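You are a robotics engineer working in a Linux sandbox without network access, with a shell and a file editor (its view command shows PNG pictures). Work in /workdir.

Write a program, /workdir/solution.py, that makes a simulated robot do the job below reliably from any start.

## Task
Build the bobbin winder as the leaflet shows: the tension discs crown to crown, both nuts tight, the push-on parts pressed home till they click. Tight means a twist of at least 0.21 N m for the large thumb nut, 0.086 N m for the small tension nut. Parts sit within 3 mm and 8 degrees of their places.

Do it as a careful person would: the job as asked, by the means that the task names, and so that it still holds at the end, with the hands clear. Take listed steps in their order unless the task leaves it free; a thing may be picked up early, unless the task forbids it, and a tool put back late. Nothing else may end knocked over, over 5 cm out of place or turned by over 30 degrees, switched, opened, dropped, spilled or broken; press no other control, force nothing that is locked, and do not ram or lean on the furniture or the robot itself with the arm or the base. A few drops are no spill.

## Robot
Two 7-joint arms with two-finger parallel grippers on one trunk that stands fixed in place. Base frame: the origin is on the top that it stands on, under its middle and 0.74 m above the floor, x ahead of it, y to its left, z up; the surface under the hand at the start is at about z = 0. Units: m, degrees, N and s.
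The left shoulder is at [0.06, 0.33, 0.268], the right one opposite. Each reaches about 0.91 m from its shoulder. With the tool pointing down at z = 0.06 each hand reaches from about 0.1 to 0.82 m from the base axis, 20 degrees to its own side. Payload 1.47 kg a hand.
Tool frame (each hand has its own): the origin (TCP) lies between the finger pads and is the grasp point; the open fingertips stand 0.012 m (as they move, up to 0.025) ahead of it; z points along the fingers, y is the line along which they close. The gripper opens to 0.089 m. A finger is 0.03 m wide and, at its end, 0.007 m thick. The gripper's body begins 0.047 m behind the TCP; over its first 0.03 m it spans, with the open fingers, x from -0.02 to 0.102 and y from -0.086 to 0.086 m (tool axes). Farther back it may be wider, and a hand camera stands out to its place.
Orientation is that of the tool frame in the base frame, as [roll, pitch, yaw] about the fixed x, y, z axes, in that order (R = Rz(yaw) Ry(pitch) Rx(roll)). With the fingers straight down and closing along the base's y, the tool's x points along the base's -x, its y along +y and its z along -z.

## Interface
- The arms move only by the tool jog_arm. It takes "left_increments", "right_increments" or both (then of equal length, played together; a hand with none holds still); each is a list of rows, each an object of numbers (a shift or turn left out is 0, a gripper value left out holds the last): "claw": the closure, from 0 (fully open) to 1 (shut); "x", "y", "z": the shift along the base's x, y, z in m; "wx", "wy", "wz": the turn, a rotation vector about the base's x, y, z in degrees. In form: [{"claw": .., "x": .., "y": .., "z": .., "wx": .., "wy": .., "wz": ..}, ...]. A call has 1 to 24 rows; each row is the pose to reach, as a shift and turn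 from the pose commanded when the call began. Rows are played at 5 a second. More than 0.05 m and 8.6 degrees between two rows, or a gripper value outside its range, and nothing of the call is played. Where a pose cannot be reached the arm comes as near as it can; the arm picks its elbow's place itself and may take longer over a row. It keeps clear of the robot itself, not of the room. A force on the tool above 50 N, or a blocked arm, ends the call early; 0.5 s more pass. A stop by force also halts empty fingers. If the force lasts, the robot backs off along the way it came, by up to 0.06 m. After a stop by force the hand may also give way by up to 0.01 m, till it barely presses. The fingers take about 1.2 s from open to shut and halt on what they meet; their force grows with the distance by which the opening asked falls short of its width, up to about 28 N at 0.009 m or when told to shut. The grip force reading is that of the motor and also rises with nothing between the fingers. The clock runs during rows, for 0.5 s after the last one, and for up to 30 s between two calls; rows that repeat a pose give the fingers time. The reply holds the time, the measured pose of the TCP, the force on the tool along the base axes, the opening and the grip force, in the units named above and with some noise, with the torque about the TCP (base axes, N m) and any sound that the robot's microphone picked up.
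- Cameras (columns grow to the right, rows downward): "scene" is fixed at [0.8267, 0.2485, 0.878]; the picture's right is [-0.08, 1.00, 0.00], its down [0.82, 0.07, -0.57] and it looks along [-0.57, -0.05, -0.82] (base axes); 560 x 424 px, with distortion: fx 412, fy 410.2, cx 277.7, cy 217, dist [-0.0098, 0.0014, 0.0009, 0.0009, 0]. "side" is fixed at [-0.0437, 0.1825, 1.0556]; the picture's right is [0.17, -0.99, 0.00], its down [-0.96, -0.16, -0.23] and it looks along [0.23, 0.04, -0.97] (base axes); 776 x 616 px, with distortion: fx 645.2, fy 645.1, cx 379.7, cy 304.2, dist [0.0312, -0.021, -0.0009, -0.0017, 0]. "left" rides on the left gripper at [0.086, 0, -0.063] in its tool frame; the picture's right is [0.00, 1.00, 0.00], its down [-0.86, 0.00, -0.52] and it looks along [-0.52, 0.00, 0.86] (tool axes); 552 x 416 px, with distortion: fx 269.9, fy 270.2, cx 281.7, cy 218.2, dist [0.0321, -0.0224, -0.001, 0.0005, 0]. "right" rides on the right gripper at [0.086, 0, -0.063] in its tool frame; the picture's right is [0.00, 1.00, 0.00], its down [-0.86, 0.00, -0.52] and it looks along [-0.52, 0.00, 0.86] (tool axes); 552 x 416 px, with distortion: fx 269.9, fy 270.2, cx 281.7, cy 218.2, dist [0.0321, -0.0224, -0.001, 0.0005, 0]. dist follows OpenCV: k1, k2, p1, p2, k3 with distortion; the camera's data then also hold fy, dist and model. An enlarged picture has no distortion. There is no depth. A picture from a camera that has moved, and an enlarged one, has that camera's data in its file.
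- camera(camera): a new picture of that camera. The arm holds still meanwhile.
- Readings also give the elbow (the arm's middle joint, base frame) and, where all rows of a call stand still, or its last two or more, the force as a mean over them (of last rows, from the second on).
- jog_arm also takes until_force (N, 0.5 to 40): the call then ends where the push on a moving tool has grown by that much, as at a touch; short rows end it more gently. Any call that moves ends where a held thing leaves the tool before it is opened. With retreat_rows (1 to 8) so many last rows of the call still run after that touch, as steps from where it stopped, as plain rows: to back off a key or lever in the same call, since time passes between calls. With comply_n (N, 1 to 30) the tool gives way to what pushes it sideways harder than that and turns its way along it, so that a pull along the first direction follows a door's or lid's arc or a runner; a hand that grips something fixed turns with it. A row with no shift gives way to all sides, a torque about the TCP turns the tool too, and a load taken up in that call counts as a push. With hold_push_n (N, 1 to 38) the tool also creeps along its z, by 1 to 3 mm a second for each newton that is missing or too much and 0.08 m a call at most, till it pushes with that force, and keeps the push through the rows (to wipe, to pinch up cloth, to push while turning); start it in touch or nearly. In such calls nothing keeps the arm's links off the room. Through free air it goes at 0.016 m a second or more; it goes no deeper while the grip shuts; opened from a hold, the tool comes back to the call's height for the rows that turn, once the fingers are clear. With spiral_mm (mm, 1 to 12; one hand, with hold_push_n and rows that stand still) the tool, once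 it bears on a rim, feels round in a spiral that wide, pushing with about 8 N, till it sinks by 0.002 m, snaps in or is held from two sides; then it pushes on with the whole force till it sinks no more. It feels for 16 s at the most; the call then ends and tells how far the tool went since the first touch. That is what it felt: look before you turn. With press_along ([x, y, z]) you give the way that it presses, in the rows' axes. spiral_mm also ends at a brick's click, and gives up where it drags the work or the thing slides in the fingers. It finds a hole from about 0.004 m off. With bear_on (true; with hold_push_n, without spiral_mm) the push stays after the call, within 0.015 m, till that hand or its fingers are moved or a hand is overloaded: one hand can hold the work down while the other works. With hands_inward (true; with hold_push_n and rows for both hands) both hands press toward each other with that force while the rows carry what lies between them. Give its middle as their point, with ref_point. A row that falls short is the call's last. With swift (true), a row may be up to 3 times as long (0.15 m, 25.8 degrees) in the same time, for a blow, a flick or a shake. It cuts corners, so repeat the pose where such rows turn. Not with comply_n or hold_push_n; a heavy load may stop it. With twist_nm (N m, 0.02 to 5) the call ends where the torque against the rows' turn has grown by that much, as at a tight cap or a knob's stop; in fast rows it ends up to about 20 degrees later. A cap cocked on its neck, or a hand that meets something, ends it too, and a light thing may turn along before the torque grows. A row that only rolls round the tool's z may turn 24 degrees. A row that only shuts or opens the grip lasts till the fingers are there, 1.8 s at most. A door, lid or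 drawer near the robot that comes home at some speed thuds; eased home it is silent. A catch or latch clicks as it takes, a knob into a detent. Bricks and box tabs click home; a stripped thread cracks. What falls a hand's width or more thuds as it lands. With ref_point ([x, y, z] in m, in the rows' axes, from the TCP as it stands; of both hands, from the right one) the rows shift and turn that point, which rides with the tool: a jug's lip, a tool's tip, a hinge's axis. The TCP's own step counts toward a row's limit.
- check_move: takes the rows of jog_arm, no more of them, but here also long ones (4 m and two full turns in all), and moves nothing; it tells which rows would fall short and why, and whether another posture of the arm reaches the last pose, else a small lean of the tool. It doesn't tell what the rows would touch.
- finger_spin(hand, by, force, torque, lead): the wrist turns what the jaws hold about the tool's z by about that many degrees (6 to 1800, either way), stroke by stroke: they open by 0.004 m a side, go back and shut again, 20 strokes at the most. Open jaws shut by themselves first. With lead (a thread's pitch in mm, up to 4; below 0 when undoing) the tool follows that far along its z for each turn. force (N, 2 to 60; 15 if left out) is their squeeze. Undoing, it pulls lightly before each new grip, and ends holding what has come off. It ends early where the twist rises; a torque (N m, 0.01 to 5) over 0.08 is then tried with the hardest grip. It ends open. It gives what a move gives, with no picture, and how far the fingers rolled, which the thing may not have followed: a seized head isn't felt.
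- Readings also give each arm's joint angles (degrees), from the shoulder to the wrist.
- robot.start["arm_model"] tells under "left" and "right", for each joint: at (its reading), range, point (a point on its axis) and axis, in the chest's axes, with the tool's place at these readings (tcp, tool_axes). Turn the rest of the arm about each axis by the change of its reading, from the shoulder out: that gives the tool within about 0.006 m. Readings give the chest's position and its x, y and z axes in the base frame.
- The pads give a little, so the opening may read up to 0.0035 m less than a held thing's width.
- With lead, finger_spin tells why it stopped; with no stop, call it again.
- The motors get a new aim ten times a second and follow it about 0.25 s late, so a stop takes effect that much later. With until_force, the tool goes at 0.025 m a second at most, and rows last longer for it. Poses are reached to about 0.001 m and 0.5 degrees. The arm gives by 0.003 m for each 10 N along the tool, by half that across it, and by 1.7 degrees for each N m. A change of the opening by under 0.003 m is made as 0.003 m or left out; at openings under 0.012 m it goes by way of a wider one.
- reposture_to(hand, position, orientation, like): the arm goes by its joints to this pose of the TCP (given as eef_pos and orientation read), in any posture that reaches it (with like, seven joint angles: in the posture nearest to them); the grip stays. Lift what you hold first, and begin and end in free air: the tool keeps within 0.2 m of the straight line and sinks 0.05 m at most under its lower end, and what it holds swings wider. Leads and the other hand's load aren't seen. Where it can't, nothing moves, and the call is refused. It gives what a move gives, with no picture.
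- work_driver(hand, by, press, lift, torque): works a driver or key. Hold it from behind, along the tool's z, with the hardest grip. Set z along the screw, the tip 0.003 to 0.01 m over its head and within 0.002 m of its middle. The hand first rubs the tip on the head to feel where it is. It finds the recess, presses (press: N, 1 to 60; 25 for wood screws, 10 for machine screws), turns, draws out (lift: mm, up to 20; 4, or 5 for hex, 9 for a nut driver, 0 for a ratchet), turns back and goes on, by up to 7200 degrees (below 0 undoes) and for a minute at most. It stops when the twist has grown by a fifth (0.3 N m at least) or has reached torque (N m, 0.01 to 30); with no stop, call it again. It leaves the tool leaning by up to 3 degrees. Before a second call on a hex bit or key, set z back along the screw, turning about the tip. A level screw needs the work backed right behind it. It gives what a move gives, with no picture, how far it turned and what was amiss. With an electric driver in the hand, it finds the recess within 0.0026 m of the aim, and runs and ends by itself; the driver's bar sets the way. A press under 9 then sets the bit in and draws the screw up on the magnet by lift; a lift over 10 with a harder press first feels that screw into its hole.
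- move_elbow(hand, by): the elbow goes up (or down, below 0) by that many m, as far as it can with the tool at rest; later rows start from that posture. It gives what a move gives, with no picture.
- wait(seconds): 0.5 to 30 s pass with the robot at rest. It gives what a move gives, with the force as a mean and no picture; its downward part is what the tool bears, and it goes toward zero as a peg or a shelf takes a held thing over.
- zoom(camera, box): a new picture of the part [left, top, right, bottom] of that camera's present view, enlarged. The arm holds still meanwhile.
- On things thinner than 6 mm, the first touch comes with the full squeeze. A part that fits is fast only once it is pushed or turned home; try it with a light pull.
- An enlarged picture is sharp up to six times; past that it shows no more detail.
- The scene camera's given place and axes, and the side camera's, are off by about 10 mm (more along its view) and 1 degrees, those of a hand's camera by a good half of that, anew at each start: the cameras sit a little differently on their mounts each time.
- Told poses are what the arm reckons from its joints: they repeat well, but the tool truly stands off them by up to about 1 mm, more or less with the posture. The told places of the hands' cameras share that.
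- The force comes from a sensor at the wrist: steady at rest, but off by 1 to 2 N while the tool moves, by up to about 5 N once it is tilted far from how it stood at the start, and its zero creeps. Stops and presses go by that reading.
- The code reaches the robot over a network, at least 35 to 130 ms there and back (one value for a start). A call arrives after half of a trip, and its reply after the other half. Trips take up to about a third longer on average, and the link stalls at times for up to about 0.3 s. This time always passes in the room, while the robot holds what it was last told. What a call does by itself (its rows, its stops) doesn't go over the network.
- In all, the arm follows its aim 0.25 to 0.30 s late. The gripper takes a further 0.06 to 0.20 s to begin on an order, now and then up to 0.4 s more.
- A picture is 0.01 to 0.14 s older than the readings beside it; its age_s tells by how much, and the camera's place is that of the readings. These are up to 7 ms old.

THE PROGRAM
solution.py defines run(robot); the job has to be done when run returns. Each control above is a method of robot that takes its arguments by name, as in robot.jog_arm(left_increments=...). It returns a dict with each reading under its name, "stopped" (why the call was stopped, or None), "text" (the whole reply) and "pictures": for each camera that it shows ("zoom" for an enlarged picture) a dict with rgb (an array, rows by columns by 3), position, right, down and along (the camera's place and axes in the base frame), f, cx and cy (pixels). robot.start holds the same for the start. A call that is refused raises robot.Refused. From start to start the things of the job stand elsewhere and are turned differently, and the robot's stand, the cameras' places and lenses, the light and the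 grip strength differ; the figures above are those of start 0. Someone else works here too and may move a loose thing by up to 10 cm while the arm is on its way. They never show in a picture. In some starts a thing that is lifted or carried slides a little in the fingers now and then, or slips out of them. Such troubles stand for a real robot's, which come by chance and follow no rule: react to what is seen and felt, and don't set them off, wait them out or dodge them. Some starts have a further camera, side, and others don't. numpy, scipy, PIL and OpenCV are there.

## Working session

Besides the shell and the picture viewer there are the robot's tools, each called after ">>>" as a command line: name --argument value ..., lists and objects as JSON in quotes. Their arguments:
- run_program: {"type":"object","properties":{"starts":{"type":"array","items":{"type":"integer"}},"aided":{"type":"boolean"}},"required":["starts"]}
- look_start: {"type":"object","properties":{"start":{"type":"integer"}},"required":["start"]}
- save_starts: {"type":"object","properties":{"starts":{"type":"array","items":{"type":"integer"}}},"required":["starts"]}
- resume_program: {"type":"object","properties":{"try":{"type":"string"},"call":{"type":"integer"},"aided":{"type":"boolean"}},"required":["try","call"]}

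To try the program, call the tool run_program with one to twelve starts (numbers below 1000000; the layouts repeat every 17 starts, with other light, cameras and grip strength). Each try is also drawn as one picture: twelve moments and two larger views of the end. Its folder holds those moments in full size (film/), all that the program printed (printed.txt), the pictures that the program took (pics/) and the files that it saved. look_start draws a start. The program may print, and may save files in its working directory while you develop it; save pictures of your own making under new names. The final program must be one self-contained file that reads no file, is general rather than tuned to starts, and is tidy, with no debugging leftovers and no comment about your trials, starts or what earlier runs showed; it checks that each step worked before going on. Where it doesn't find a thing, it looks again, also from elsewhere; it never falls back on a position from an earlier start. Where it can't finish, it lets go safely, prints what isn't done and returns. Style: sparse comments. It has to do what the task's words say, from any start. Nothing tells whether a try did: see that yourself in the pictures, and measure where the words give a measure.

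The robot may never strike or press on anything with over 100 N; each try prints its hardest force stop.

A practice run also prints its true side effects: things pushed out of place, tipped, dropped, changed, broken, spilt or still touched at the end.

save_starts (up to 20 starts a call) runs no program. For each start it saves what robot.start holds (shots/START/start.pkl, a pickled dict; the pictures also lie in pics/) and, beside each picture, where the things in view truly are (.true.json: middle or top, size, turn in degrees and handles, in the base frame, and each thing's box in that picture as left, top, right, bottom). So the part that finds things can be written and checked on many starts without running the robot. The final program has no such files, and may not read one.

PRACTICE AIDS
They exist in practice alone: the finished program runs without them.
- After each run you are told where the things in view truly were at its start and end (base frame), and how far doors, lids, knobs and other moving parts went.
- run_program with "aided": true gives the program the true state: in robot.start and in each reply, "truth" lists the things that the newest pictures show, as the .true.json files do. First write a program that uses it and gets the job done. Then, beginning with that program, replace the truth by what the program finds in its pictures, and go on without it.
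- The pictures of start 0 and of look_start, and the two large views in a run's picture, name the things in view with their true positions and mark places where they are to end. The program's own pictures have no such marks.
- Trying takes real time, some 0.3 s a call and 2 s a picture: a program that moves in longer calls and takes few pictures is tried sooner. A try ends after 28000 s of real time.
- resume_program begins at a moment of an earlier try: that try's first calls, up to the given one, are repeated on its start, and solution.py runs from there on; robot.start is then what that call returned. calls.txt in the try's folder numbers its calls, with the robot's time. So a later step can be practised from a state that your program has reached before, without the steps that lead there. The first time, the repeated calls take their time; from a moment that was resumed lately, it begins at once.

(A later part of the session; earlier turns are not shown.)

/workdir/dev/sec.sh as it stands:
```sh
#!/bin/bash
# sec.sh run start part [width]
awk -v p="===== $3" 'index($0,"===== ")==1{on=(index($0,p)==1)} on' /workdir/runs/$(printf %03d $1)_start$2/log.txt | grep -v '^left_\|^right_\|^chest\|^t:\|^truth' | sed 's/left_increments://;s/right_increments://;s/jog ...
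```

>>> run_program --starts '[47,48,49,50,52,53,54,56,57,58,59,60]'

```text
start 47: the program ran to its end; ended at 1588 s after 1097 calls; force stops 0; side effects: none; picture: runs/035_start47/film.png
truly, at the start (base frame, m): axle bush middle [0.358, 0.186, 0.012], turned -108.0 degrees; drive wheel middle [0.304, 0.4, 0.013], turned 160.0 degrees; flat washer middle [0.18, 0.01, 0.021], turned -90.0 degrees; bobbin spindle middle [0.339, 0.242, 0.018], turned 180.0 degrees; steel bobbin middle [0.303, 0.541, 0.006], turned 52.0 degrees; tension disc middle [0.18, -0.045, 0.022], turned -90.0 degrees; tension disc middle [0.18, -0.1, 0.022], turned -90.0 degrees; tension spring middle [0.275, -0.063, 0.019], turned -84.0 degrees; felt pad middle [0.235, 0.01, 0.022], turned -90.0 degrees; mint thread spool middle [0.324, 0.072, 0.028], turned -125.0 degrees; large thumb nut middle [0.108, 0.103, 0.008], turned -20.0 degrees; rubber tyre middle [0.235, -0.1, 0.024], turned -90.0 degrees; small tension nut middle [0.111, 0.186, 0.006], turned 59.0 degrees; guide post middle [0.38, 0.121, 0.007], turned -14.0 degrees; spool pin middle [0.29, 0.01, 0.047], turned -90.0 degrees; spool stopper middle [0.29, -0.1, 0.027], turned -90.0 degrees
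truly, at the end (base frame, m): axle bush middle [0.215, 0.27, 0.03], turned -71.0 degrees; drive wheel middle [0.215, 0.27, 0.032], turned -89.0 degrees; flat washer middle [0.215, 0.27, 0.043], turned -59.0 degrees; bobbin spindle middle [0.215, 0.201, 0.034], turned 172.0 degrees; steel bobbin middle [0.215, 0.201, 0.044], turned -29.0 degrees; tension disc middle [0.183, 0.148, 0.026], turned -91.0 degrees; tension disc middle [0.183, 0.148, 0.03], turned -96.0 degrees; tension spring middle [0.183, 0.148, 0.039], turned -71.0 degrees; felt pad middle [0.227, 0.095, 0.022], turned -92.0 degrees; mint thread spool middle [0.228, 0.094, 0.052], turned -125.0 degrees; large thumb nut middle [0.215, 0.27, 0.052], turned -83.0 degrees; crank knob middle [0.216, 0.227, 0.044], turned -89.0 degrees; rubber tyre middle [0.215, 0.201, 0.022], turned -61.0 degrees; small tension nut middle [0.183, 0.148, 0.052], turned 22.0 degrees; guide post middle [0.25, 0.148, 0.025], turned 173.0 degrees; spool pin middle [0.228, 0.094, 0.047], turned -74.0 degrees
MISHAP 435.3 the fingers missed the wheel
The bobbin winder is built.
t 1587.3 cpu 235

start 48: the program ran to its end; ended at 1248 s after 801 calls; force stops 0; side effects: none; picture: runs/035_start48/film.png
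truly, at the start (base frame, m): axle bush middle [0.542, 0.489, 0.012], turned 58.0 degrees; drive wheel middle [0.722, 0.265, 0.013], turned -159.0 degrees; flat washer middle [0.17, 0.057, 0.021], turned -135.0 degrees; bobbin spindle middle [0.582, 0.349, 0.018], turned -119.0 degrees; steel bobbin middle [0.439, 0.305, 0.006], turned 84.0 degrees; tension disc middle [0.131, 0.018, 0.022], turned -135.0 degrees; tension disc middle [0.092, -0.021, 0.022], turned -135.0 degrees; tension spring middle [0.162, -0.008, 0.019], turned -130.0 degrees; felt pad middle [0.209, 0.018, 0.022], turned -135.0 degrees; mint thread spool middle [0.143, -0.194, 0.028], turned 89.0 degrees; large thumb nut middle [0.241, 0.218, 0.008], turned 16.0 degrees; crank knob middle [0.536, 0.278, 0.01], turned -76.0 degrees; rubber tyre middle [0.131, -0.06, 0.024], turned -135.0 degrees; small tension nut middle [0.329, 0.451, 0.006], turned 25.0 degrees; guide post middle [0.323, 0.025, 0.007], turned -134.0 degrees; spool pin middle [0.247, -0.021, 0.047], turned -135.0 degrees
truly, at the end (base frame, m): axle bush middle [0.378, 0.215, 0.03], turned -4.0 degrees; drive wheel middle [0.379, 0.215, 0.032], turned -135.0 degrees; flat washer middle [0.379, 0.215, 0.043], turned -66.0 degrees; bobbin spindle middle [0.329, 0.167, 0.034], turned -116.0 degrees; steel bobbin middle [0.33, 0.167, 0.044], turned 78.0 degrees; tension disc middle [0.27, 0.152, 0.026], turned -85.0 degrees; tension disc middle [0.27, 0.152, 0.03], turned -133.0 degrees; tension spring middle [0.27, 0.152, 0.039], turned -71.0 degrees; felt pad middle [0.263, 0.084, 0.022], turned -121.0 degrees; mint thread spool middle [0.263, 0.084, 0.052], turned 76.0 degrees; large thumb nut middle [0.378, 0.216,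 0.052], turned 18.0 degrees; crank knob middle [0.349, 0.185, 0.045], turned -72.0 degrees; rubber tyre middle [0.329, 0.167, 0.022], turned -36.0 degrees; small tension nut middle [0.269, 0.152, 0.052], turned 72.0 degrees; guide post middle [0.317, 0.105, 0.025], turned -163.0 degrees; spool pin middle [0.263, 0.084, 0.047], turned -123.0 degrees
The bobbin winder is built.
t 1248.0 cpu 117

start 49: the program ran to its end; ended at 1194 s after 772 calls; force stops 0; side effects: none; picture: runs/035_start49/film.png
truly, at the start (base frame, m): axle bush middle [0.477, 0.108, 0.012], turned -117.0 degrees; drive wheel middle [0.552, 0.252, 0.013], turned -154.0 degrees; flat washer middle [0.169, 0.056, 0.021], turned -138.0 degrees; bobbin spindle middle [0.178, 0.173, 0.018], turned -25.0 degrees; steel bobbin middle [0.327, 0.32, 0.006], turned 128.0 degrees; tension disc middle [0.131, 0.018, 0.022], turned -135.0 degrees; tension disc middle [0.092, -0.021, 0.022], turned -135.0 degrees; tension spring middle [0.149, -0.024, 0.019], turned -142.0 degrees; felt pad middle [0.209, 0.018, 0.022], turned -135.0 degrees; mint thread spool middle [0.284, -0.133, 0.028], turned -49.0 degrees; large thumb nut middle [0.374, 0.339, 0.008], turned -50.0 degrees; crank knob middle [0.221, 0.307, 0.01], turned -102.0 degrees; rubber tyre middle [0.131, -0.06, 0.024], turned -135.0 degrees; small tension nut middle [0.597, 0.415, 0.006], turned -4.0 degrees; guide post middle [0.45, 0.132, 0.007], turned -125.0 degrees; spool pin middle [0.247, -0.021, 0.047], turned -135.0 degrees
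truly, at the end (base frame, m): axle bush middle [0.378, 0.215, 0.03], turned -128.0 degrees; drive wheel middle [0.378, 0.215, 0.032], turned -138.0 degrees; flat washer middle [0.379, 0.216, 0.043], turned -99.0 degrees; bobbin spindle middle [0.329, 0.167, 0.034], turned -41.0 degrees; steel bobbin middle [0.329, 0.167, 0.044], turned 127.0 degrees; tension disc middle [0.27, 0.152, 0.026], turned -82.0 degrees; tension disc middle [0.269, 0.152, 0.03], turned -138.0 degrees; tension spring middle [0.269, 0.152, 0.039], turned -88.0 degrees; felt pad middle [0.263, 0.083, 0.022], turned -118.0 degrees; mint thread spool middle [0.263, 0.083, 0.052], turned -71.0 degrees; large thumb nut middle [0.378, 0.216, 0.052], turned -101.0 degrees; crank knob middle [0.347, 0.187, 0.044], turned 43.0 degrees; rubber tyre middle [0.329, 0.167, 0.022], turned -54.0 degrees; small tension nut middle [0.269, 0.152, 0.052], turned -13.0 degrees; guide post middle [0.317, 0.105, 0.025], turned 15.0 degrees; spool pin middle [0.263, 0.083, 0.047], turned -124.0 degrees
The bobbin winder is built.
t 1194.1 cpu 106

start 50: the program ran to its end; ended at 1173 s after 789 calls; force stops 0; side effects: none; picture: runs/035_start50/film.png
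truly, at the start (base frame, m): axle bush middle [0.485, 0.296, 0.012], turned 95.0 degrees; drive wheel middle [0.555, 0.202, 0.013], turned -128.0 degrees; flat washer middle [0.17, 0.057, 0.021], turned -135.0 degrees; bobbin spindle middle [0.46, 0.344, 0.018], turned 123.0 degrees; steel bobbin middle [0.545, 0.338, 0.006], turned -126.0 degrees; tension disc middle [0.131, 0.018, 0.022], turned -135.0 degrees; tension disc middle [0.092, -0.021, 0.022], turned -135.0 degrees; tension spring middle [0.163, -0.033, 0.019], turned -129.0 degrees; felt pad middle [0.209, 0.018, 0.022], turned -135.0 degrees; mint thread spool middle [0.454, 0.065, 0.028], turned -2.0 degrees; large thumb nut middle [0.681, 0.33, 0.008], turned 74.0 degrees; crank knob middle [0.258, 0.284, 0.01], turned 97.0 degrees; rubber tyre middle [0.131, -0.06, 0.024], turned -135.0 degrees; small tension nut middle [0.311, 0.307, 0.006], turned 153.0 degrees; guide post middle [0.373, 0.098, 0.007], turned 17.0 degrees; spool pin middle [0.247, -0.021, 0.047], turned -135.0 degrees
truly, at the end (base frame, m): axle bush middle [0.378, 0.216, 0.03], turned 64.0 degrees; drive wheel middle [0.378, 0.216, 0.031], turned -134.0 degrees; flat washer middle [0.378, 0.215, 0.043], turned -119.0 degrees; bobbin spindle middle [0.329, 0.167, 0.034], turned 60.0 degrees; steel bobbin middle [0.329, 0.167, 0.044], turned -126.0 degrees; tension disc middle [0.27, 0.152, 0.026], turned -114.0 degrees; tension disc middle [0.269, 0.152, 0.03], turned -132.0 degrees; tension spring middle [0.269, 0.153, 0.039], turned -81.0 degrees; felt pad middle [0.263, 0.084, 0.022], turned -128.0 degrees; mint thread spool middle [0.263, 0.084, 0.052], turned -39.0 degrees; large thumb nut middle [0.378, 0.216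, 0.052], turned 7.0 degrees; crank knob middle [0.349, 0.186, 0.044], turned 45.0 degrees; rubber tyre middle [0.329, 0.167, 0.022], turned -47.0 degrees; small tension nut middle [0.269, 0.152, 0.052], turned -61.0 degrees; guide post middle [0.317, 0.105, 0.025], turned -89.0 degrees; spool pin middle [0.263, 0.083, 0.047], turned -129.0 degrees
The bobbin winder is built.
t 1172.5 cpu 114

start 52: the simulator could not run this start; take another

start 53: the program ran to its end; ended at 303 s after 311 calls; force stops 0; side effects: none; picture: runs/035_start53/film.png
truly, at the start (base frame, m): axle bush middle [0.324, 0.274, 0.012], turned -140.0 degrees; drive wheel middle [0.463, 0.489, 0.013], turned 48.0 degrees; flat washer middle [0.17, 0.057, 0.021], turned -135.0 degrees; bobbin spindle middle [0.397, 0.308, 0.018], turned -60.0 degrees; steel bobbin middle [0.445, 0.179, 0.006], turned 146.0 degrees; tension disc middle [0.131, 0.018, 0.022], turned -135.0 degrees; tension disc middle [0.092, -0.021, 0.022], turned -135.0 degrees; tension spring middle [0.166, -0.01, 0.019], turned -153.0 degrees; felt pad middle [0.209, 0.018, 0.022], turned -135.0 degrees; mint thread spool middle [0.106, 0.188, 0.028], turned -52.0 degrees; large thumb nut middle [0.259, 0.266, 0.008], turned 44.0 degrees; crank knob middle [0.458, 0.26, 0.01], turned -78.0 degrees; rubber tyre middle [0.131, -0.06, 0.024], turned -135.0 degrees; small tension nut middle [0.558, 0.156, 0.006], turned -51.0 degrees; guide post middle [0.052, -0.124, 0.007], turned 85.0 degrees; spool pin middle [0.247, -0.021, 0.047], turned -135.0 degrees
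truly, at the end (base frame, m): axle bush middle [0.378, 0.216, 0.03], turned -147.0 degrees; drive wheel middle [0.463, 0.489, 0.013], turned 48.0 degrees; flat washer middle [0.17, 0.057, 0.021], turned -135.0 degrees; bobbin spindle middle [0.329, 0.166, 0.034], turned -86.0 degrees; steel bobbin middle [0.445, 0.179, 0.006], turned 146.0 degrees; tension disc middle [0.131, 0.018, 0.022], turned -135.0 degrees; tension disc middle [0.092, -0.021, 0.022], turned -135.0 degrees; tension spring middle [0.166, -0.01, 0.019], turned -153.0 degrees; felt pad middle [0.209, 0.018, 0.022], turned -135.0 degrees; mint thread spool middle [0.105, 0.188, 0.028], turned -50.0 degrees; large thumb nut middle [0.259, 0.266, 0.008], turned 44.0 degrees; crank knob middle [0.458, 0.26, 0.01], turned -78.0 degrees; rubber tyre middle [0.124, 0.259, 0.004], turned -161.0 degrees; small tension nut middle [0.558, 0.156, 0.006], turned -51.0 degrees; guide post middle [0.052, -0.124, 0.007], turned 85.0 degrees; spool pin middle [0.247, -0.021, 0.047], turned -135.0 degrees
MISHAP 214.1 the tyre slipped out of the fingers
MISHAP 238.2 the tyre is out of reach
MISHAP 242.2 the tyre is out of reach
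MISHAP 246.3 the tyre is out of reach
MISHAP 250.4 the tyre is out of reach
MISHAP 254.4 the tyre is out of reach
MISHAP 258.6 the tyre is out of reach
MISHAP 262.9 the tyre is out of reach
MISHAP 267.0 the tyre is out of reach
MISHAP 271.2 the tyre is out of reach
MISHAP 275.3 the tyre is out of reach
MISHAP 279.4 the tyre is out of reach
MISHAP 283.6 the tyre is out of reach
MISHAP 287.7 the tyre is out of reach
MISHAP 291.8 the tyre is out of reach
MISHAP 295.9 the tyre is out of reach
Stopped: the tyre is out of reach. Not done: tyre, bobbin, wheel, washer, large nut, knob, lower disc, upper disc, spring, small nut, guide post, spool pin, felt, spool, stopper
t 302.8 cpu 49

start 54: the program ran to its end; ended at 1408 s after 937 calls; force stops 0; side effects: none; picture: runs/035_start54/film.png
truly, at the start (base frame, m): axle bush middle [0.417, 0.122, 0.012], turned 162.0 degrees; drive wheel middle [0.417, 0.393, 0.013], turned -12.0 degrees; flat washer middle [0.28, 0.01, 0.021], turned -90.0 degrees; bobbin spindle middle [0.445, 0.254, 0.018], turned 60.0 degrees; steel bobbin middle [0.501, 0.179, 0.006], turned -55.0 degrees; tension disc middle [0.28, -0.045, 0.022], turned -90.0 degrees; tension disc middle [0.28, -0.1, 0.022], turned -90.0 degrees; tension spring middle [0.324, -0.058, 0.019], turned -79.0 degrees; felt pad middle [0.335, 0.01, 0.022], turned -90.0 degrees; mint thread spool middle [0.489, 0.089, 0.028], turned 119.0 degrees; large thumb nut middle [0.281, 0.552, 0.008], turned -81.0 degrees; crank knob middle [0.174, 0.341, 0.01], turned -138.0 degrees; rubber tyre middle [0.335, -0.1, 0.024], turned -90.0 degrees; small tension nut middle [0.322, 0.416, 0.006], turned -7.0 degrees; guide post middle [0.459, -0.041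, 0.007], turned 17.0 degrees; spool pin middle [0.39, 0.01, 0.047], turned -90.0 degrees
truly, at the end (base frame, m): axle bush middle [0.315, 0.27, 0.03], turned -157.0 degrees; drive wheel middle [0.315, 0.27, 0.031], turned -90.0 degrees; flat washer middle [0.314, 0.27, 0.043], turned -56.0 degrees; bobbin spindle middle [0.315, 0.201, 0.034], turned 32.0 degrees; steel bobbin middle [0.315, 0.201, 0.044], turned -68.0 degrees; tension disc middle [0.283, 0.148, 0.026], turned -94.0 degrees; tension disc middle [0.283, 0.148, 0.03], turned -95.0 degrees; tension spring middle [0.282, 0.148, 0.039], turned -37.0 degrees; felt pad middle [0.335, 0.01, 0.022], turned -90.0 degrees; mint thread spool middle [0.489, 0.089, 0.028], turned 119.0 degrees; large thumb nut middle [0.315, 0.27, 0.052], turned -92.0 degrees; crank knob middle [0.315, 0.228, 0.044], turned -77.0 degrees; rubber tyre middle [0.315, 0.201, 0.022], turned -20.0 degrees; small tension nut middle [0.283, 0.148, 0.052], turned -163.0 degrees; guide post middle [0.35, 0.148, 0.025], turned 171.0 degrees; spool pin middle [0.39, 0.011, 0.047], turned -86.0 degrees
MISHAP 1197.3 the spool pin would not go on
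MISHAP 1209.8 the spool pin would not go on
MISHAP 1222.8 the spool pin would not go on
MISHAP 1235.1 the spool pin would not go on
MISHAP 1248.3 the spool pin would not go on
MISHAP 1262.3 the spool pin would not go on
MISHAP 1275.2 the spool pin would not go on
MISHAP 1289.6 the spool pin would not go on
MISHAP 1302.0 the spool pin would not go on
MISHAP 1314.4 the spool pin would not go on
MISHAP 1326.6 the spool pin would not go on
MISHAP 1343.2 the spool pin would not go on
MISHAP 1355.5 the spool pin would not go on
MISHAP 1367.1 the spool pin would not go on
MISHAP 1379.1 the spool pin would not go on
MISHAP 1393.3 the spool pin would not go on
Stopped: the spool pin would not go on. Not done: spool pin, felt, spool, stopper
t 1407.8 cpu 194

start 56: the program ran to its end; ended at 1308 s after 903 calls; force stops 0; side effects: none; picture: runs/035_start56/film.png
truly, at the start (base frame, m): axle bush middle [0.309, 0.042, 0.012], turned 23.0 degrees; drive wheel middle [0.6, 0.196, 0.013], turned 27.0 degrees; flat washer middle [0.099, -0.014, 0.021], turned -135.0 degrees; bobbin spindle middle [0.442, 0.272, 0.018], turned 64.0 degrees; steel bobbin middle [0.351, 0.018, 0.006], turned 87.0 degrees; tension disc middle [0.06, -0.053, 0.022], turned -135.0 degrees; tension disc middle [0.021, -0.092, 0.022], turned -135.0 degrees; tension spring middle [0.116, -0.1, 0.019], turned -142.0 degrees; felt pad middle [0.138, -0.053, 0.022], turned -135.0 degrees; mint thread spool middle [0.154, -0.204, 0.028], turned 37.0 degrees; large thumb nut middle [0.143, 0.116, 0.008], turned -144.0 degrees; crank knob middle [0.192, 0.329, 0.01], turned 162.0 degrees; rubber tyre middle [0.06, -0.131, 0.024], turned -135.0 degrees; small tension nut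 middle [0.354, 0.302, 0.006], turned 72.0 degrees; guide post middle [-0.047, -0.106, 0.007], turned -49.0 degrees; spool pin middle [0.177, -0.092, 0.047], turned -135.0 degrees
truly, at the end (base frame, m): axle bush middle [0.307, 0.145, 0.03], turned 128.0 degrees; drive wheel middle [0.307, 0.145, 0.031], turned -134.0 degrees; flat washer middle [0.308, 0.145, 0.043], turned 40.0 degrees; bobbin spindle middle [0.258, 0.096, 0.034], turned 51.0 degrees; steel bobbin middle [0.258, 0.096, 0.044], turned 102.0 degrees; tension disc middle [0.199, 0.081, 0.026], turned -120.0 degrees; tension disc middle [0.198, 0.082, 0.03], turned -92.0 degrees; tension spring middle [0.198, 0.082, 0.039], turned -99.0 degrees; felt pad middle [0.192, 0.013, 0.022], turned -125.0 degrees; mint thread spool middle [0.192, 0.013, 0.052], turned 85.0 degrees; large thumb nut middle [0.308, 0.145, 0.052], turned -138.0 degrees; crank knob middle [0.278, 0.115, 0.046], turned -134.0 degrees; rubber tyre middle [0.258, 0.096, 0.022], turned -65.0 degrees; small tension nut middle [0.199, 0.081, 0.052], turned 75.0 degrees; guide post middle [0.246, 0.034, 0.025], turned 134.0 degrees; spool pin middle [0.192, 0.013, 0.047], turned -82.0 degrees
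The bobbin winder is built.
t 1308.3 cpu 169

start 57: the program ran to its end; ended at 1296 s after 866 calls; force stops 0; side effects: none; picture: runs/035_start57/film.png
truly, at the start (base frame, m): axle bush middle [0.399, 0.599, 0.012], turned -72.0 degrees; drive wheel middle [0.414, 0.416, 0.013], turned 57.0 degrees; flat washer middle [0.28, 0.01, 0.021], turned -90.0 degrees; bobbin spindle middle [0.45, 0.199, 0.018], turned -92.0 degrees; steel bobbin middle [0.226, 0.256, 0.006], turned 124.0 degrees; tension disc middle [0.28, -0.045, 0.022], turned -90.0 degrees; tension disc middle [0.28, -0.1, 0.022], turned -90.0 degrees; tension spring middle [0.341, -0.062, 0.019], turned -98.0 degrees; felt pad middle [0.335, 0.01, 0.022], turned -90.0 degrees; mint thread spool middle [0.131, 0.095, 0.028], turned 139.0 degrees; large thumb nut middle [0.198, 0.176, 0.008], turned -39.0 degrees; crank knob middle [0.263, 0.376, 0.01], turned -100.0 degrees; rubber tyre middle [0.335, -0.1, 0.024], turned -90.0 degrees; small tension nut middle [0.255, 0.488, 0.006], turned -124.0 degrees; guide post middle [0.213, 0.12, 0.007], turned 79.0 degrees; spool pin middle [0.39, 0.01, 0.047], turned -90.0 degrees
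truly, at the end (base frame, m): axle bush middle [0.315, 0.27, 0.03], turned -110.0 degrees; drive wheel middle [0.314, 0.27, 0.031], turned -90.0 degrees; flat washer middle [0.315, 0.27, 0.043], turned -75.0 degrees; bobbin spindle middle [0.315, 0.201, 0.034], turned -86.0 degrees; steel bobbin middle [0.315, 0.201, 0.044], turned 113.0 degrees; tension disc middle [0.283, 0.148, 0.026], turned -49.0 degrees; tension disc middle [0.283, 0.148, 0.03], turned -44.0 degrees; tension spring middle [0.284, 0.148, 0.039], turned -64.0 degrees; felt pad middle [0.326, 0.095, 0.022], turned -77.0 degrees; mint thread spool middle [0.326, 0.095, 0.052], turned 160.0 degrees; large thumb nut middle [0.315, 0.27, 0.052], turned -19.0 degrees; crank knob middle [0.314, 0.228, 0.045], turned -90.0 degrees; rubber tyre middle [0.315, 0.201, 0.022], turned -94.0 degrees; small tension nut middle [0.283, 0.148, 0.052], turned 110.0 degrees; guide post middle [0.35, 0.148, 0.025], turned -64.0 degrees; spool pin middle [0.327, 0.095, 0.047], turned -97.0 degrees
The bobbin winder is built.
t 1295.7 cpu 182

start 58: the program ran to its end; ended at 1355 s after 851 calls; force stops 0; side effects: none; picture: runs/035_start58/film.png
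truly, at the start (base frame, m): axle bush middle [0.403, 0.252, 0.012], turned -151.0 degrees; drive wheel middle [0.463, 0.122, 0.013], turned -131.0 degrees; flat washer middle [0.099, -0.014, 0.021], turned -135.0 degrees; bobbin spindle middle [0.529, 0.236, 0.018], turned -18.0 degrees; steel bobbin middle [0.253, 0.343, 0.006], turned 60.0 degrees; tension disc middle [0.06, -0.053, 0.022], turned -135.0 degrees; tension disc middle [0.021, -0.092, 0.022], turned -135.0 degrees; tension spring middle [0.104, -0.115, 0.019], turned -135.0 degrees; felt pad middle [0.138, -0.053, 0.022], turned -135.0 degrees; mint thread spool middle [0.36, 0.02, 0.028], turned -54.0 degrees; large thumb nut middle [0.173, 0.192, 0.008], turned -120.0 degrees; crank knob middle [0.32, 0.408, 0.01], turned -179.0 degrees; rubber tyre middle [0.06, -0.131, 0.024], turned -135.0 degrees; small tension nut middle [0.249, 0.28, 0.006], turned 141.0 degrees; guide post middle [0.017, 0.124, 0.007], turned -21.0 degrees; spool pin middle [0.177, -0.092, 0.047], turned -135.0 degrees
truly, at the end (base frame, m): axle bush middle [0.307, 0.145, 0.03], turned -165.0 degrees; drive wheel middle [0.307, 0.145, 0.032], turned -135.0 degrees; flat washer middle [0.308, 0.145, 0.043], turned -129.0 degrees; bobbin spindle middle [0.258, 0.096, 0.034], turned -82.0 degrees; steel bobbin middle [0.258, 0.096, 0.044], turned -3.0 degrees; tension disc middle [0.198, 0.081, 0.026], turned -125.0 degrees; tension disc middle [0.199, 0.081, 0.03], turned -128.0 degrees; tension spring middle [0.199, 0.082, 0.039], turned -154.0 degrees; felt pad middle [0.193, 0.013, 0.022], turned -143.0 degrees; mint thread spool middle [0.192, 0.013, 0.052], turned -46.0 degrees; large thumb nut middle [0.308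, 0.145, 0.052], turned -148.0 degrees; crank knob middle [0.277, 0.115, 0.044], turned -131.0 degrees; rubber tyre middle [0.258, 0.096, 0.022], turned -127.0 degrees; small tension nut middle [0.199, 0.081, 0.052], turned 40.0 degrees; guide post middle [0.246, 0.034, 0.025], turned 126.0 degrees; spool pin middle [0.192, 0.013, 0.047], turned -113.0 degrees
MISHAP 361.2 the washer is out of reach
MISHAP 835.9 the fingers missed the spring
The bobbin winder is built.
t 1354.9 cpu 145

start 59: the program ran to its end; ended at 1235 s after 824 calls; force stops 0; side effects: none; picture: runs/035_start59/film.png
truly, at the start (base frame, m): axle bush middle [0.162, 0.15, 0.012], turned -30.0 degrees; drive wheel middle [0.662, 0.242, 0.013], turned -125.0 degrees; flat washer middle [0.156, 0.049, 0.018], turned -134.0 degrees; bobbin spindle middle [0.31, 0.501, 0.018], turned -151.0 degrees; steel bobbin middle [0.479, 0.18, 0.006], turned 170.0 degrees; tension disc middle [0.131, 0.018, 0.022], turned -135.0 degrees; tension disc middle [0.092, -0.021, 0.022], turned -135.0 degrees; tension spring middle [0.15, -0.02, 0.019], turned -130.0 degrees; felt pad middle [0.209, 0.018, 0.022], turned -135.0 degrees; mint thread spool middle [0.374, 0.003, 0.028], turned -133.0 degrees; large thumb nut middle [0.55, 0.335, 0.008], turned 55.0 degrees; crank knob middle [0.481, 0.364, 0.01], turned 17.0 degrees; rubber tyre middle [0.131, -0.06, 0.024], turned -135.0 degrees; small tension nut middle [0.519, 0.218, 0.006], turned -43.0 degrees; guide post middle [0.316, 0.021, 0.007], turned -90.0 degrees; spool pin middle [0.247, -0.021, 0.047], turned -135.0 degrees
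truly, at the end (base frame, m): axle bush middle [0.379, 0.215, 0.03], turned -15.0 degrees; drive wheel middle [0.378, 0.215, 0.032], turned -137.0 degrees; flat washer middle [0.378, 0.216, 0.043], turned -87.0 degrees; bobbin spindle middle [0.329, 0.167, 0.034], turned 88.0 degrees; steel bobbin middle [0.329, 0.167, 0.044], turned 145.0 degrees; tension disc middle [0.27, 0.152, 0.026], turned -115.0 degrees; tension disc middle [0.269, 0.152, 0.03], turned 171.0 degrees; tension spring middle [0.269, 0.152, 0.039], turned -114.0 degrees; felt pad middle [0.263, 0.084, 0.022], turned -109.0 degrees; mint thread spool middle [0.263, 0.084, 0.052], turned -137.0 degrees; large thumb nut middle [0.378, 0.216, 0.052], turned 17.0 degrees; crank knob middle [0.347, 0.186, 0.044], turned -136.0 degrees; rubber tyre middle [0.329, 0.167, 0.022], turned -54.0 degrees; small tension nut middle [0.269, 0.152, 0.052], turned 160.0 degrees; guide post middle [0.317, 0.105, 0.025], turned -1.0 degrees; spool pin middle [0.263, 0.084, 0.047], turned -136.0 degrees
The bobbin winder is built.
t 1234.6 cpu 117

start 60: the program ran to its end; ended at 1237 s after 826 calls; force stops 0; side effects: none; picture: runs/035_start60/film.png
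truly, at the start (base frame, m): axle bush middle [0.499, 0.138, 0.012], turned 92.0 degrees; drive wheel middle [0.534, 0.547, 0.013], turned -149.0 degrees; flat washer middle [0.17, 0.057, 0.021], turned -135.0 degrees; bobbin spindle middle [0.297, 0.318, 0.018], turned 26.0 degrees; steel bobbin middle [0.486, 0.095, 0.006], turned -131.0 degrees; tension disc middle [0.131, 0.018, 0.022], turned -135.0 degrees; tension disc middle [0.092, -0.021, 0.022], turned -135.0 degrees; tension spring middle [0.175, -0.032, 0.019], turned -121.0 degrees; felt pad middle [0.209, 0.018, 0.022], turned -135.0 degrees; mint thread spool middle [0.104, -0.134, 0.028], turned -97.0 degrees; large thumb nut middle [0.309, 0.455, 0.008], turned 19.0 degrees; crank knob middle [0.195, 0.224, 0.01], turned 122.0 degrees; rubber tyre middle [0.131, -0.06, 0.024], turned -135.0 degrees; small tension nut middle [0.484, 0.289, 0.006], turned -86.0 degrees; guide post middle [0.333, 0.047, 0.007], turned 174.0 degrees; spool pin middle [0.247, -0.021, 0.047], turned -135.0 degrees
truly, at the end (base frame, m): axle bush middle [0.378, 0.216, 0.03], turned 113.0 degrees; drive wheel middle [0.378, 0.215, 0.031], turned -135.0 degrees; flat washer middle [0.379, 0.216, 0.043], turned -90.0 degrees; bobbin spindle middle [0.329, 0.166, 0.034], turned -26.0 degrees; steel bobbin middle [0.329, 0.166, 0.044], turned -127.0 degrees; tension disc middle [0.27, 0.152, 0.026], turned -77.0 degrees; tension disc middle [0.269, 0.152, 0.03], turned -135.0 degrees; tension spring middle [0.269, 0.152, 0.039], turned 27.0 degrees; felt pad middle [0.264, 0.083, 0.022], turned -110.0 degrees; mint thread spool middle [0.263, 0.083, 0.052], turned -85.0 degrees; large thumb nut middle [0.378, 0.216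, 0.052], turned -68.0 degrees; crank knob middle [0.348, 0.185, 0.044], turned -134.0 degrees; rubber tyre middle [0.329, 0.166, 0.022], turned -42.0 degrees; small tension nut middle [0.269, 0.152, 0.052], turned -35.0 degrees; guide post middle [0.317, 0.105, 0.025], turned 1.0 degrees; spool pin middle [0.264, 0.083, 0.047], turned -138.0 degrees
The bobbin winder is built.
t 1237.0 cpu 179
```

```bash
cd /workdir; python3 dev/summ.py 35; dev/sec.sh 35 54 "spool pin" 180 | head -75
```

```text
47 tyre:E1 knob:E0P1 guide p:E1 spool p:E1 stopper:E1 | {'large nut': [(0.36, 0.9)], 'small nut': [(0.13, 2.6)]} | {} | tilt 2.3 bare -6.94 capped 61.82 angle 2.0 | ['press wheel 0.16', 'REARRANGE guide post']
48 tyre:E1 knob:E1 guide p:E1 spool p:E1 stopper:E1 | {'large nut': [(0.32, -1.0)], 'small nut': [(0.16, 3.1)]} | {'wheel': (2.2, 0.1, 0.85), 'large nut': (-1.6, 0.6, 0.77), 'stopper': (1.2, 0.6, 0.85)} | tilt 2.4 bare -7.53 capped 71.97 angle -0.8 | []
49 tyre:E1 knob:E0P1 guide p:E1 spool p:E1 stopper:E1 | {'large nut': [(0.32, -1.1)], 'small nut': [(0.14, -0.1)]} | {} | tilt 2.3 bare 0.40 capped 58.29 angle -2.4 | []
50 tyre:E1 knob:E0P1 guide p:E1 spool p:E1 stopper:E1 | {'large nut': [(0.34, -0.8)], 'small nut': [(0.14, -1.4)]} | {'large nut': (-1.8, 1.2, 0.8), 'stopper': (1.4, 1.1, 0.83)} | tilt 1.4 bare 5.21 capped 53.41 angle 1.0 | []
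53  | {} | {} |  | ['tyre:heard: thud']
54 tyre:E1 knob:E0P1 guide p:E1 spool p:E0E0E1E1E1E1E1E1E1E0E1E1E0E0E1E1 | {'large nut': [(0.32, -1.1)], 'small nut': [(0.13, 2.0)]} | {'wheel': (1.9, 0.6, 0.82), 'large nut': (-1.5, 0.7, 0.77)} | tilt 2.2 bare 0.55 capped 49.35 angle 0.7 | ['REARRANGE guide post']
56 tyre:E1 knob:E1 guide p:E1 spool p:E1 stopper:E1 | {'large nut': [(0.47, -1.2)], 'small nut': [(0.14, 0.4)]} | {'wheel': (2.2, 0.5, 0.85), 'spool pin': (1.5, 2.8, 0.77), 'stopper': (1.5, 0.7, 0.85)} | tilt 2.4 bare 0.41 capped 53.48 angle 1.4 | ['REARRANGE guide post']
57 tyre:E1 knob:E0P1 guide p:E1 spool p:E1 stopper:E1 | {'large nut': [(0.41, -1.4)], 'small nut': [(0.13, 3.0)]} | {} | tilt 1.4 bare 1.46 capped 57.81 angle -0.6 | ['REARRANGE guide post']
58 tyre:E1 knob:E0P1 guide p:E1 spool p:E1 stopper:E1 | {'large nut': [(0.34, -1.6)], 'small nut': [(0.14, 1.8)]} | {'large nut': (-1.6, 1.1, 0.86)} | tilt 2.3 bare 1.51 capped 54.12 angle -0.3 | []
59 tyre:E1 knob:E0P1 guide p:E1 spool p:E1 stopper:E1 | {'large nut': [(0.34, -1.0)], 'small nut': [(0.13, -1.5)]} | {} | tilt 2.1 bare -0.73 capped 48.81 angle -2.0 | []
60 tyre:E1 knob:E0P1 guide p:E1 spool p:E1 stopper:E1 | {'large nut': [(0.4, -0.8)], 'small nut': [(0.14, 0.9)]} | {'stopper': (1.4, 0.5, 0.9)} | tilt 1.2 bare -3.45 capped 67.12 angle -0.2 | ['REARRANGE guide post']
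===== spool pin 1160.5 166.660932992
 [1169.9] jog 2r:claw=0.80 -> [330.8 146.5 114.8] w17.6 F [-0.4 0.1 0.7] | 
 [1171.5] reposture_to hand:right like:[51, 5, 0, 129, -16, 44, -96] -> [380.3 13.2 138.5] w17.6 F [-0.2 0.3 0.6] dq 1.0 | 
 [1172.8] wait seconds:0.5 -> [380.3 13.6 138.3] w17.6 F [-0.4 0.2 0.6] | 
 view 150 right at [390. 10. 35.] 116.60000000000001
 seen [390. 10. 35.] [('spool pin', 125, np.float64(0.79), 0, [390.3, 9.1, 35.1])]
PICK spool pin right cost 4.0 lean 12 off [-0.04 -0.5 -0. ] [-0. -0. -0.] grip [ 0.15 0. 52.04]
 [1173.9] jog 1r:x=-0.04 y=-0.50 z=-12.45 wx=-0.00 wy=-0.00 -> [380.2 12.1 126.1] w17.6 F [-0.6 0.3 0.7] | 
 [1178.0] jog 17r:z=-67.55 until_force:4 -> [380.8 13.4 58.5] w17.6 F [-0.7 0.1 0.8] | 
 [1179.2] jog 3r:z=-3.00 until_force:3 -> [380.5 13.1 55. ] w17.6 F [-0.6 0.3 0.8] | 
 [1181.1] jog 3r:claw=1.00 -> [380.5 13.1 54.9] w6.4 F [-0.7 0.2 0.7] | 
 [1182.3] wait seconds:0.5 -> [380.5 13.1 54.9] w6.4 F [-0.8 0.1 0.8] | 
 view 151 right at [390. 9. 35.] 108.0
GRIP spool pin rest [-0.31 -0.63 0. 0.11 -0.01 -0.61] 0.53
 [1183.5] jog 2r:z=6.00 -> [380.3 13.2 61.4] w6.4 F [-0.6 0.3 0.1] | 
 [1184.5] jog 2r:z=77.00 -> [379.6 13. 138.4] w6.4 F [-0.5 0.4 0.4] | 
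 [1186.6] reposture_to hand:right like:[62, 10, 0, 126, -17, 39, -107] -> [316.9 94.3 119. ] w6.4 F [-0.4 0.3 0.3] dq 3.0 | 
 [1187.8] wait seconds:0.5 -> [316.8 94.3 119. ] w6.4 F [-0.5 0.2 0.3] | 
 view 152 right at [328. 94. 99.] 108.0
 likely [-0. -0.14 -1.17 0.04 0. -0.34] 0.46 free [-1.2 -0.45 -0.16 0.46 -0.93 -0.78] 0.50
GRIP spool pin [-0. -0.14 -1.17 0.04 0. -0.34] 0.46
 view 153 right at [327. 95. 12.] 34
HOME spool pin [ 0.44 -0.18] 0.96 26
 [1190.8] jog 2r:x=0.43 y=-0.07 z=-51.12 wx=0.11 wy=0.00 -> [317.9 94. 68. ] w6.4 F [ 0.7 -1.5 1.5] | 
 ease h 14.26 off [1.02 1.35] F [0. 0. 0.] drift [0. 0.] rot [-0.24 -0.21 -0.09] w 6.4 
 [1191.9] jog 2r:x=-0.67 y=0.51 z=-2.00 -> [317.5 94.3 67.7] w6.4 F [ 2.3 -3. 3.7] | 
 ease h 14.00 off [0.8 1.12] F [ 1.6 -1.5 2.2] drift [-0.67 0.51] rot [-0.34 -0.42 -0.11] w 6.4 stuck
 [1193.0] jog 2r:x=-0.70 y=-0.76 z=-1.50 wx=-0.20 wy=0.10 wz=-0.01 -> [317.3 94.2 67.4] w6.4 F [ 3.1 -3.4 5.4] | 
 ease h 13.74 off [0.92 1.09] F [ 2.4 -1.9 3.9] drift [-1.04 0.74] rot [-0.33 -0.62 -0.21] w 6.4 stuck
 [1194.1] jog 2r:x=-0.38 y=-0.12 z=-1.52 wx=-0.07 wy=0.04 wz=-0.01 -> [317. 94.2 66.6] w6.4 F [ 2.8 -4. 7.3] | 
 ease h 12.94 off [0.94 0.79] F [ 2.1 -2.5 5.8] drift [-1.3 0.97] rot [-0.33 -0.62 -0.31] w 6.4 
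 [1195.1] jog 2r:x=-0.10 y=0.31 z=-2.02 wx=0.03 wy=-0.01 wz=0.00 -> [317.3 94.3 65.7] w6.4 F [ 2. -5.1 10.2] | 
 ease h 12.06 off [0.84 1.18] F [ 1.3 -3.6 8.7] drift [-1.44 1.14] rot [-0.33 -0.72 -0.31] w 6.4 
 [1196.2] jog 2r:x=-0.63 y=-0.61 z=-2.02 wx=-0.12 wy=0.06 wz=-0.01 -> [317.4 94.5 65.2] w6.4 F [ 3.5 -4.3 10.6] | 
 ease h 11.52 off [0.87 1.11] F [ 2.8 -2.8 9.1] drift [-1.87 1.13] rot [-0.63 -0.52 -0.18] w 6.4 stuck
 [1197.3] jog 2r:x=0.61 y=1.80 z=6.59 wx=0.36 wy=-0.19 wz=0.03 -> [317.5 94.2 65.2] w6.4 F [ 3.4 -3.6 1.7] | 
EASED spool pin h 11.52 way 8 lift 0.0 snaps 0
PRINT MISHAP 1197.3 the spool pin would not go on
 [1198.4] jog 2r:z=53.60 -> [314.1 95.4 118.9] w6.4 F [-0.4 0.2 0.2] | 
 [1199.4] reposture_to hand:right like:[62, 10, 0, 126, -17, 39, -106] -> [316.6 94.9 117.7] w6.4 F [-0.6 0.1 0.2] dq 5.0 | 
 [1200.7] wait seconds:0.5 -> [316.5 95.1 117.9] w6.4 F [-0.7 -0.1 0.3] | 
 view 154 right at [327. 95. 99.] 108.0
 likely [-0. 0.02 -0.89 0. -0.02 -0.05] 0.48 free [-0.83 0.06 -0.05 -0.04 -1.39 0.07] 0.52
GRIP spool pin [-0. 0.02 -0.89 0. -0.02 -0.05] 0.48
 view 155 right at [327. 95. 12.] 34
HOME spool pin [ 0.38 -0.24] 0.86 26
 [1203.2] jog 2r:x=-0.42 y=0.49 z=-50.84 wx=0.01 wy=0.02 -> [316.2 95.4 67.7] w6.4 F [-0.2 -2.2 4.1] | 
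 ease h 14.81 off [0.34 0.35] F [0. 0. 0.] drift [0. 0.] rot [-0.26 -0.04 0.04] w 6.4 
 [1204.3] jog 2r:x=-0.17 y=0.17 z=-2.00 -> [316.2 95.5 67.7] w6.4 F [-1.7 -4.5 8.8] | 
 ease h 14.83 off [0.34 0.43] F [-1.5 -2.3 4.7] drift [-0.17 0.17] rot [-0.36 -0.14 -0.09] w 6.4 stuck
 [1205.5] jog 2r:x=-0.91 y=-1.60 z=-1.50 wx=-0.30 wy=0.16 wz=-0.02 -> [316.4 94.7 66.2] w6.4 F [ 0.5 -2.4 7. ] | 
 ease h 13.35 off [1.27 0.72] F [ 0.7 -0.2 2.9] drift [-0.57 0.07] rot [-0.45 -0.24 -0.31] w 6.4 
 [1206.5] jog 2r:x=0.03 y=1.51 z=-2.03 wx=0.18 wy=-0.10 wz=0.01 -> [316.5 94.9 65.3] w6.4 F [-0.1 -5.2 10.1] | 
 ease h 12.49 off [1.13 0.99] F [ 0.1 -3. 6. ] drift [-0.84 0.68] rot [-0.55 -0.44 -0.23] w 6.4 
 [1207.6] jog 2r:x=-0.70 y=-0.43 z=-2.01 wx=-0.13 wy=0.07 wz=-0.01 -> [316.2 94.6 64.8] w6.4 F [ 0.2 -5.4 12.1] | 
 ease h 12.01 off [1.34 0.78] F [ 0.4 -3.2 8. ] drift [-1.33 0.88] rot [-0.45 -0.54 -0.21] w 6.4 stuck
 [1208.7] jog 2r:x=-0.67 y=-1.22 z=-1.52 wx=-0.18 wy=0.12 wz=2.99 -> [316.2 94.2 64.3] w6.4 F [ 0.9 -5.4 13.3] | 
 ease h 11.53 off [1.29 0.9 ] F [ 1.1 -3.2 9.2] drift [-1.67 1.17] rot [-0.53 -0.65 2.47] w 6.4 stuck
 [1209.8] jog 2r:x=0.75 y=2.76 z=6.59 wx=0.43 wy=-0.25 wz=-2.97 -> [316.5 94.2 64.3] w6.4 F [ 2.6 -2.9 2.5] | 
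EASED spool pin h 11.53 way 8 lift 0.0 snaps 0
PRINT MISHAP 1209.8 the spool pin would not go on
 [1210.9] jog 2r:z=53.31 -> [313.8 96.4 117.2] w6.4 F [-0.4 -0.2 0. ] | 
 [1211.9] reposture_to hand:right like:[62, 10, 0, 126, -17, 39, -106] -> [316.2 95.6 117.2] w6.4 F [-0.6 0.2 0.4] dq 6.0 | 
 [1213.2] wait seconds:0.5 -> [316.1 95.4 117.1] w6.4 F [-0.6 0.3 0.4] | 
 view 156 right at [327. 95. 99.] 108.0
 likely [-0. 0.02 -0.64 0.02 -0.01 -0.17] 0.48 free [ 1.45 -0.56 -0.34 0.28 -5.55 -0.38] 0.57
GRIP spool pin [-0. 0.02 -0.64 0.02 -0.01 -0.17] 0.48
 view 157 right at [327. 95. 12.] 34
HOME spool pin [ 0.16 -0.18] 0.96 26
 [1215.3] jog 2r:x=0.24 y=-1.31 z=-50.59 wx=0.05 wy=0.01 -> [316.3 93.9 67.4] w6.4 F [-1.8 -1. 3.7] | 
 ease h 15.10 off [-0.25 -0.39] F [0. 0. 0.] drift [0. 0.] rot [0.07 0.16 0.07] w 6.4 
 [1216.3] jog 2r:x=0.19 y=-0.13 z=-2.00 -> [316.3 93.9 66.7] w6.4 F [-2.3 -2.3 6.6] | 
 ease h 14.42 off [-0.15 -0.3 ] F [-0.5 -1.3 2.9] drift [ 0.19 -0.13] rot [-0.02 0.06 -0.06] w 6.4 
 [1217.4] jog 2r:x=-0.11 y=-0.83 z=-2.00 wx=-0.12 wy=0.06 wz=-0.01 -> [316.4 93.9 66.2] w6.4 F [-3.3 -2.5 8.4] | 
 ease h 13.90 off [-0.25 -0.29] F [-1.5 -1.5 4.7] drift [ 0.28 -0.36] rot [0.07 0.16 0.07] w 6.4 stuck
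```

```bash
cd /workdir; dev/sec.sh 35 53 "tyre" 180 | head -50
```

```text
===== tyre 194.8 25.603023514
 [196.4] reposture_to hand:left like:[28, -20, 2, 156, 1, 44, 54] -> [337.3 170. 125.4] w25.6 F [-0.2 -0.2 -0.1] dq 0.0 | 
 [198.2] reposture_to hand:left like:[80, -5, 0, 141, 0, 44, 82] -> [130.2 -60.2 125.6] w25.6 F [0.1 0. 0.3] dq 2.0 | 
 [199.1] reposture_to hand:left like:[80, -4, 0, 142, 0, 42, 82] -> [130.3 -59.1 114.3] w25.6 F [-0.4 -0.1 0.1] dq 1.0 | 
 [200.5] jog 2r:claw=0.56 -> [130.5 -60.1 114.3] w38.7 F [-0.2 0. 0.2] | 
 [201.6] wait seconds:0.5 -> [130.5 -60.1 114.3] w38.7 F [-0.3 -0.1 0.2] | 
 view 73 left at [131. -60. 24.] 52.800000000000004
 seen [131. -60. 24.] [('tyre', 146, np.float64(0.91), 0, [130.7, -60.2, 24.0]), ('upper disc', 38, np.float64(0.61), 0, [123.2, -61.1, 14.5]), ('bobbin', 37, np.float64(0.54), 0, 
PICK tyre left cost 2.7 lean 0 off [ 0.11 -0.22 0. ] [ 0. 0. -0.] grip [-0. 0. 26.07]
 [203.4] jog 2r:x=0.11 y=-0.22 z=-53.00 wx=0.00 wy=0.00 -> [130.7 -59.6 61.1] w38.7 F [0.2 0.3 0.1] | 
 [204.8] jog 4r:z=-12.00 until_force:4 -> [130.6 -60.1 49.3] w38.7 F [-0.3 -0.1 0. ] | 
 [206.0] jog 3r:z=-3.00 until_force:3 -> [130.7 -60. 46.1] w38.7 F [-0.1 0. 0.2] | 
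 [207.8] jog 3r:claw=1.00 -> [130.7 -59.9 46.1] w27.2 F [-0.1 0.2 0.1] | 
 [208.9] wait seconds:0.5 -> [130.7 -59.9 46.1] w27.2 F [-0.1 -0.1 0.2] | 
 view 74 left at [131. -60. 24.] 50.0
GRIP tyre rest [ 0.1 -0.01 -0.08 0.26 -0.46 0.02] 0.76
 [210.0] jog 2r:z=6.00 -> [130.5 -59.8 51.8] w27.2 F [-0.1 -0.1 -0.2] | 
 [211.2] jog 2r:z=62.00 -> [130.4 -59.7 114.2] w27.2 F [-0.2 -0.1 0. ] | 
 [212.5] reposture_to hand:left like:[80, -8, 0, 140, 0, 48, 82] -> [130.7 -59.1 149.2] w27.2 F [-0.3 -0.1 -0.2] dq 1.0 | 
 [214.1] reposture_to hand:left like:[32, -24, 0, 154, -1, 50, 126] -> [304.7 102.7 151.3] w0.0 F [-0.3 -0.8 0.3] dq 13.0 stopped (left hand): the held thing left the tool; the com
PRINT MISHAP 214.1 the tyre slipped out of the fingers
 [215.9] jog 2r:claw=0.56 -> [304.8 101.3 151.4] w38.7 F [-0.3 -0.1 0.1] | 
 [219.4] reposture_to hand:left like:[45, -16, 0, 129, 0, 67, -15] -> [334.1 52. 252.9] w38.7 F [-0.3 0.2 0.2] dq 3.0 | 
 [221.2] jog 2r:claw=0.00 -> [334. 52. 252.6] w88.8 F [-0.4 0.1 0.1] | 
 [222.3] wait seconds:0.5 -> [334. 52. 252.6] w88.8 F [-0.3 0. 0.2] | 
 view 75 left at [305. 103. 8.] 300
 view 76 left at [283. -22. 20.] 80
 seen [283. -22. 20.] []
 view 77 left at [204. 43. 20.] 80
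 seen [204. 43. 20.] [('felt', 37, np.float64(0.49), 0, [208.3, 17.3, 22.0])]
 [226.3] reposture_to hand:left like:[51, -36, 0, 145, 0, 71, -129] -> [245.8 102.5 252.8] w88.8 F [-0.2 -0.3 0.2] dq 1.0 | 
 [227.3] wait seconds:0.5 -> [246. 102.4 252.9] w88.8 F [-0.2 -0.2 0.1] | 
 view 78 left at [305. 103. 8.] 300
 view 79 left at [333. 166. 20.] 80
 seen [333. 166. 20.] []
 view 80 left at [267. 151. 20.] 80
 seen [267. 151. 20.] []
 view 81 left at [272. 38. 20.] 80
 seen [272. 38. 20.] []
 view 82 left at [201. 113. 20.] 80
 seen [201. 113. 20.] []
 view 83 left at [260. 84. 20.] 80
 seen [260. 84. 20.] []
 view 84 left at [273. -16. 20.] 80
 seen [273. -16. 20.] [('spool pin', 120, np.float64(0.77), 0, [247.6, -21.4, 35.1])]
 view 85 left at [312. 105. 20.] 80
 seen [312. 105. 20.] []
 [230.9] reposture_to hand:left like:[51, -23, 0, 135, 0, 68, -54] -> [285.3 52.9 253. ] w88.8 F [-0.5 0.2 -0.1] dq 0.0 | 
 [231.9] wait seconds:0.5 -> [285.2 53.1 253. ] w88.8 F [-0.2 0.2 0. ] | 
 view 86 left at [301. 110. 8.] 300
```

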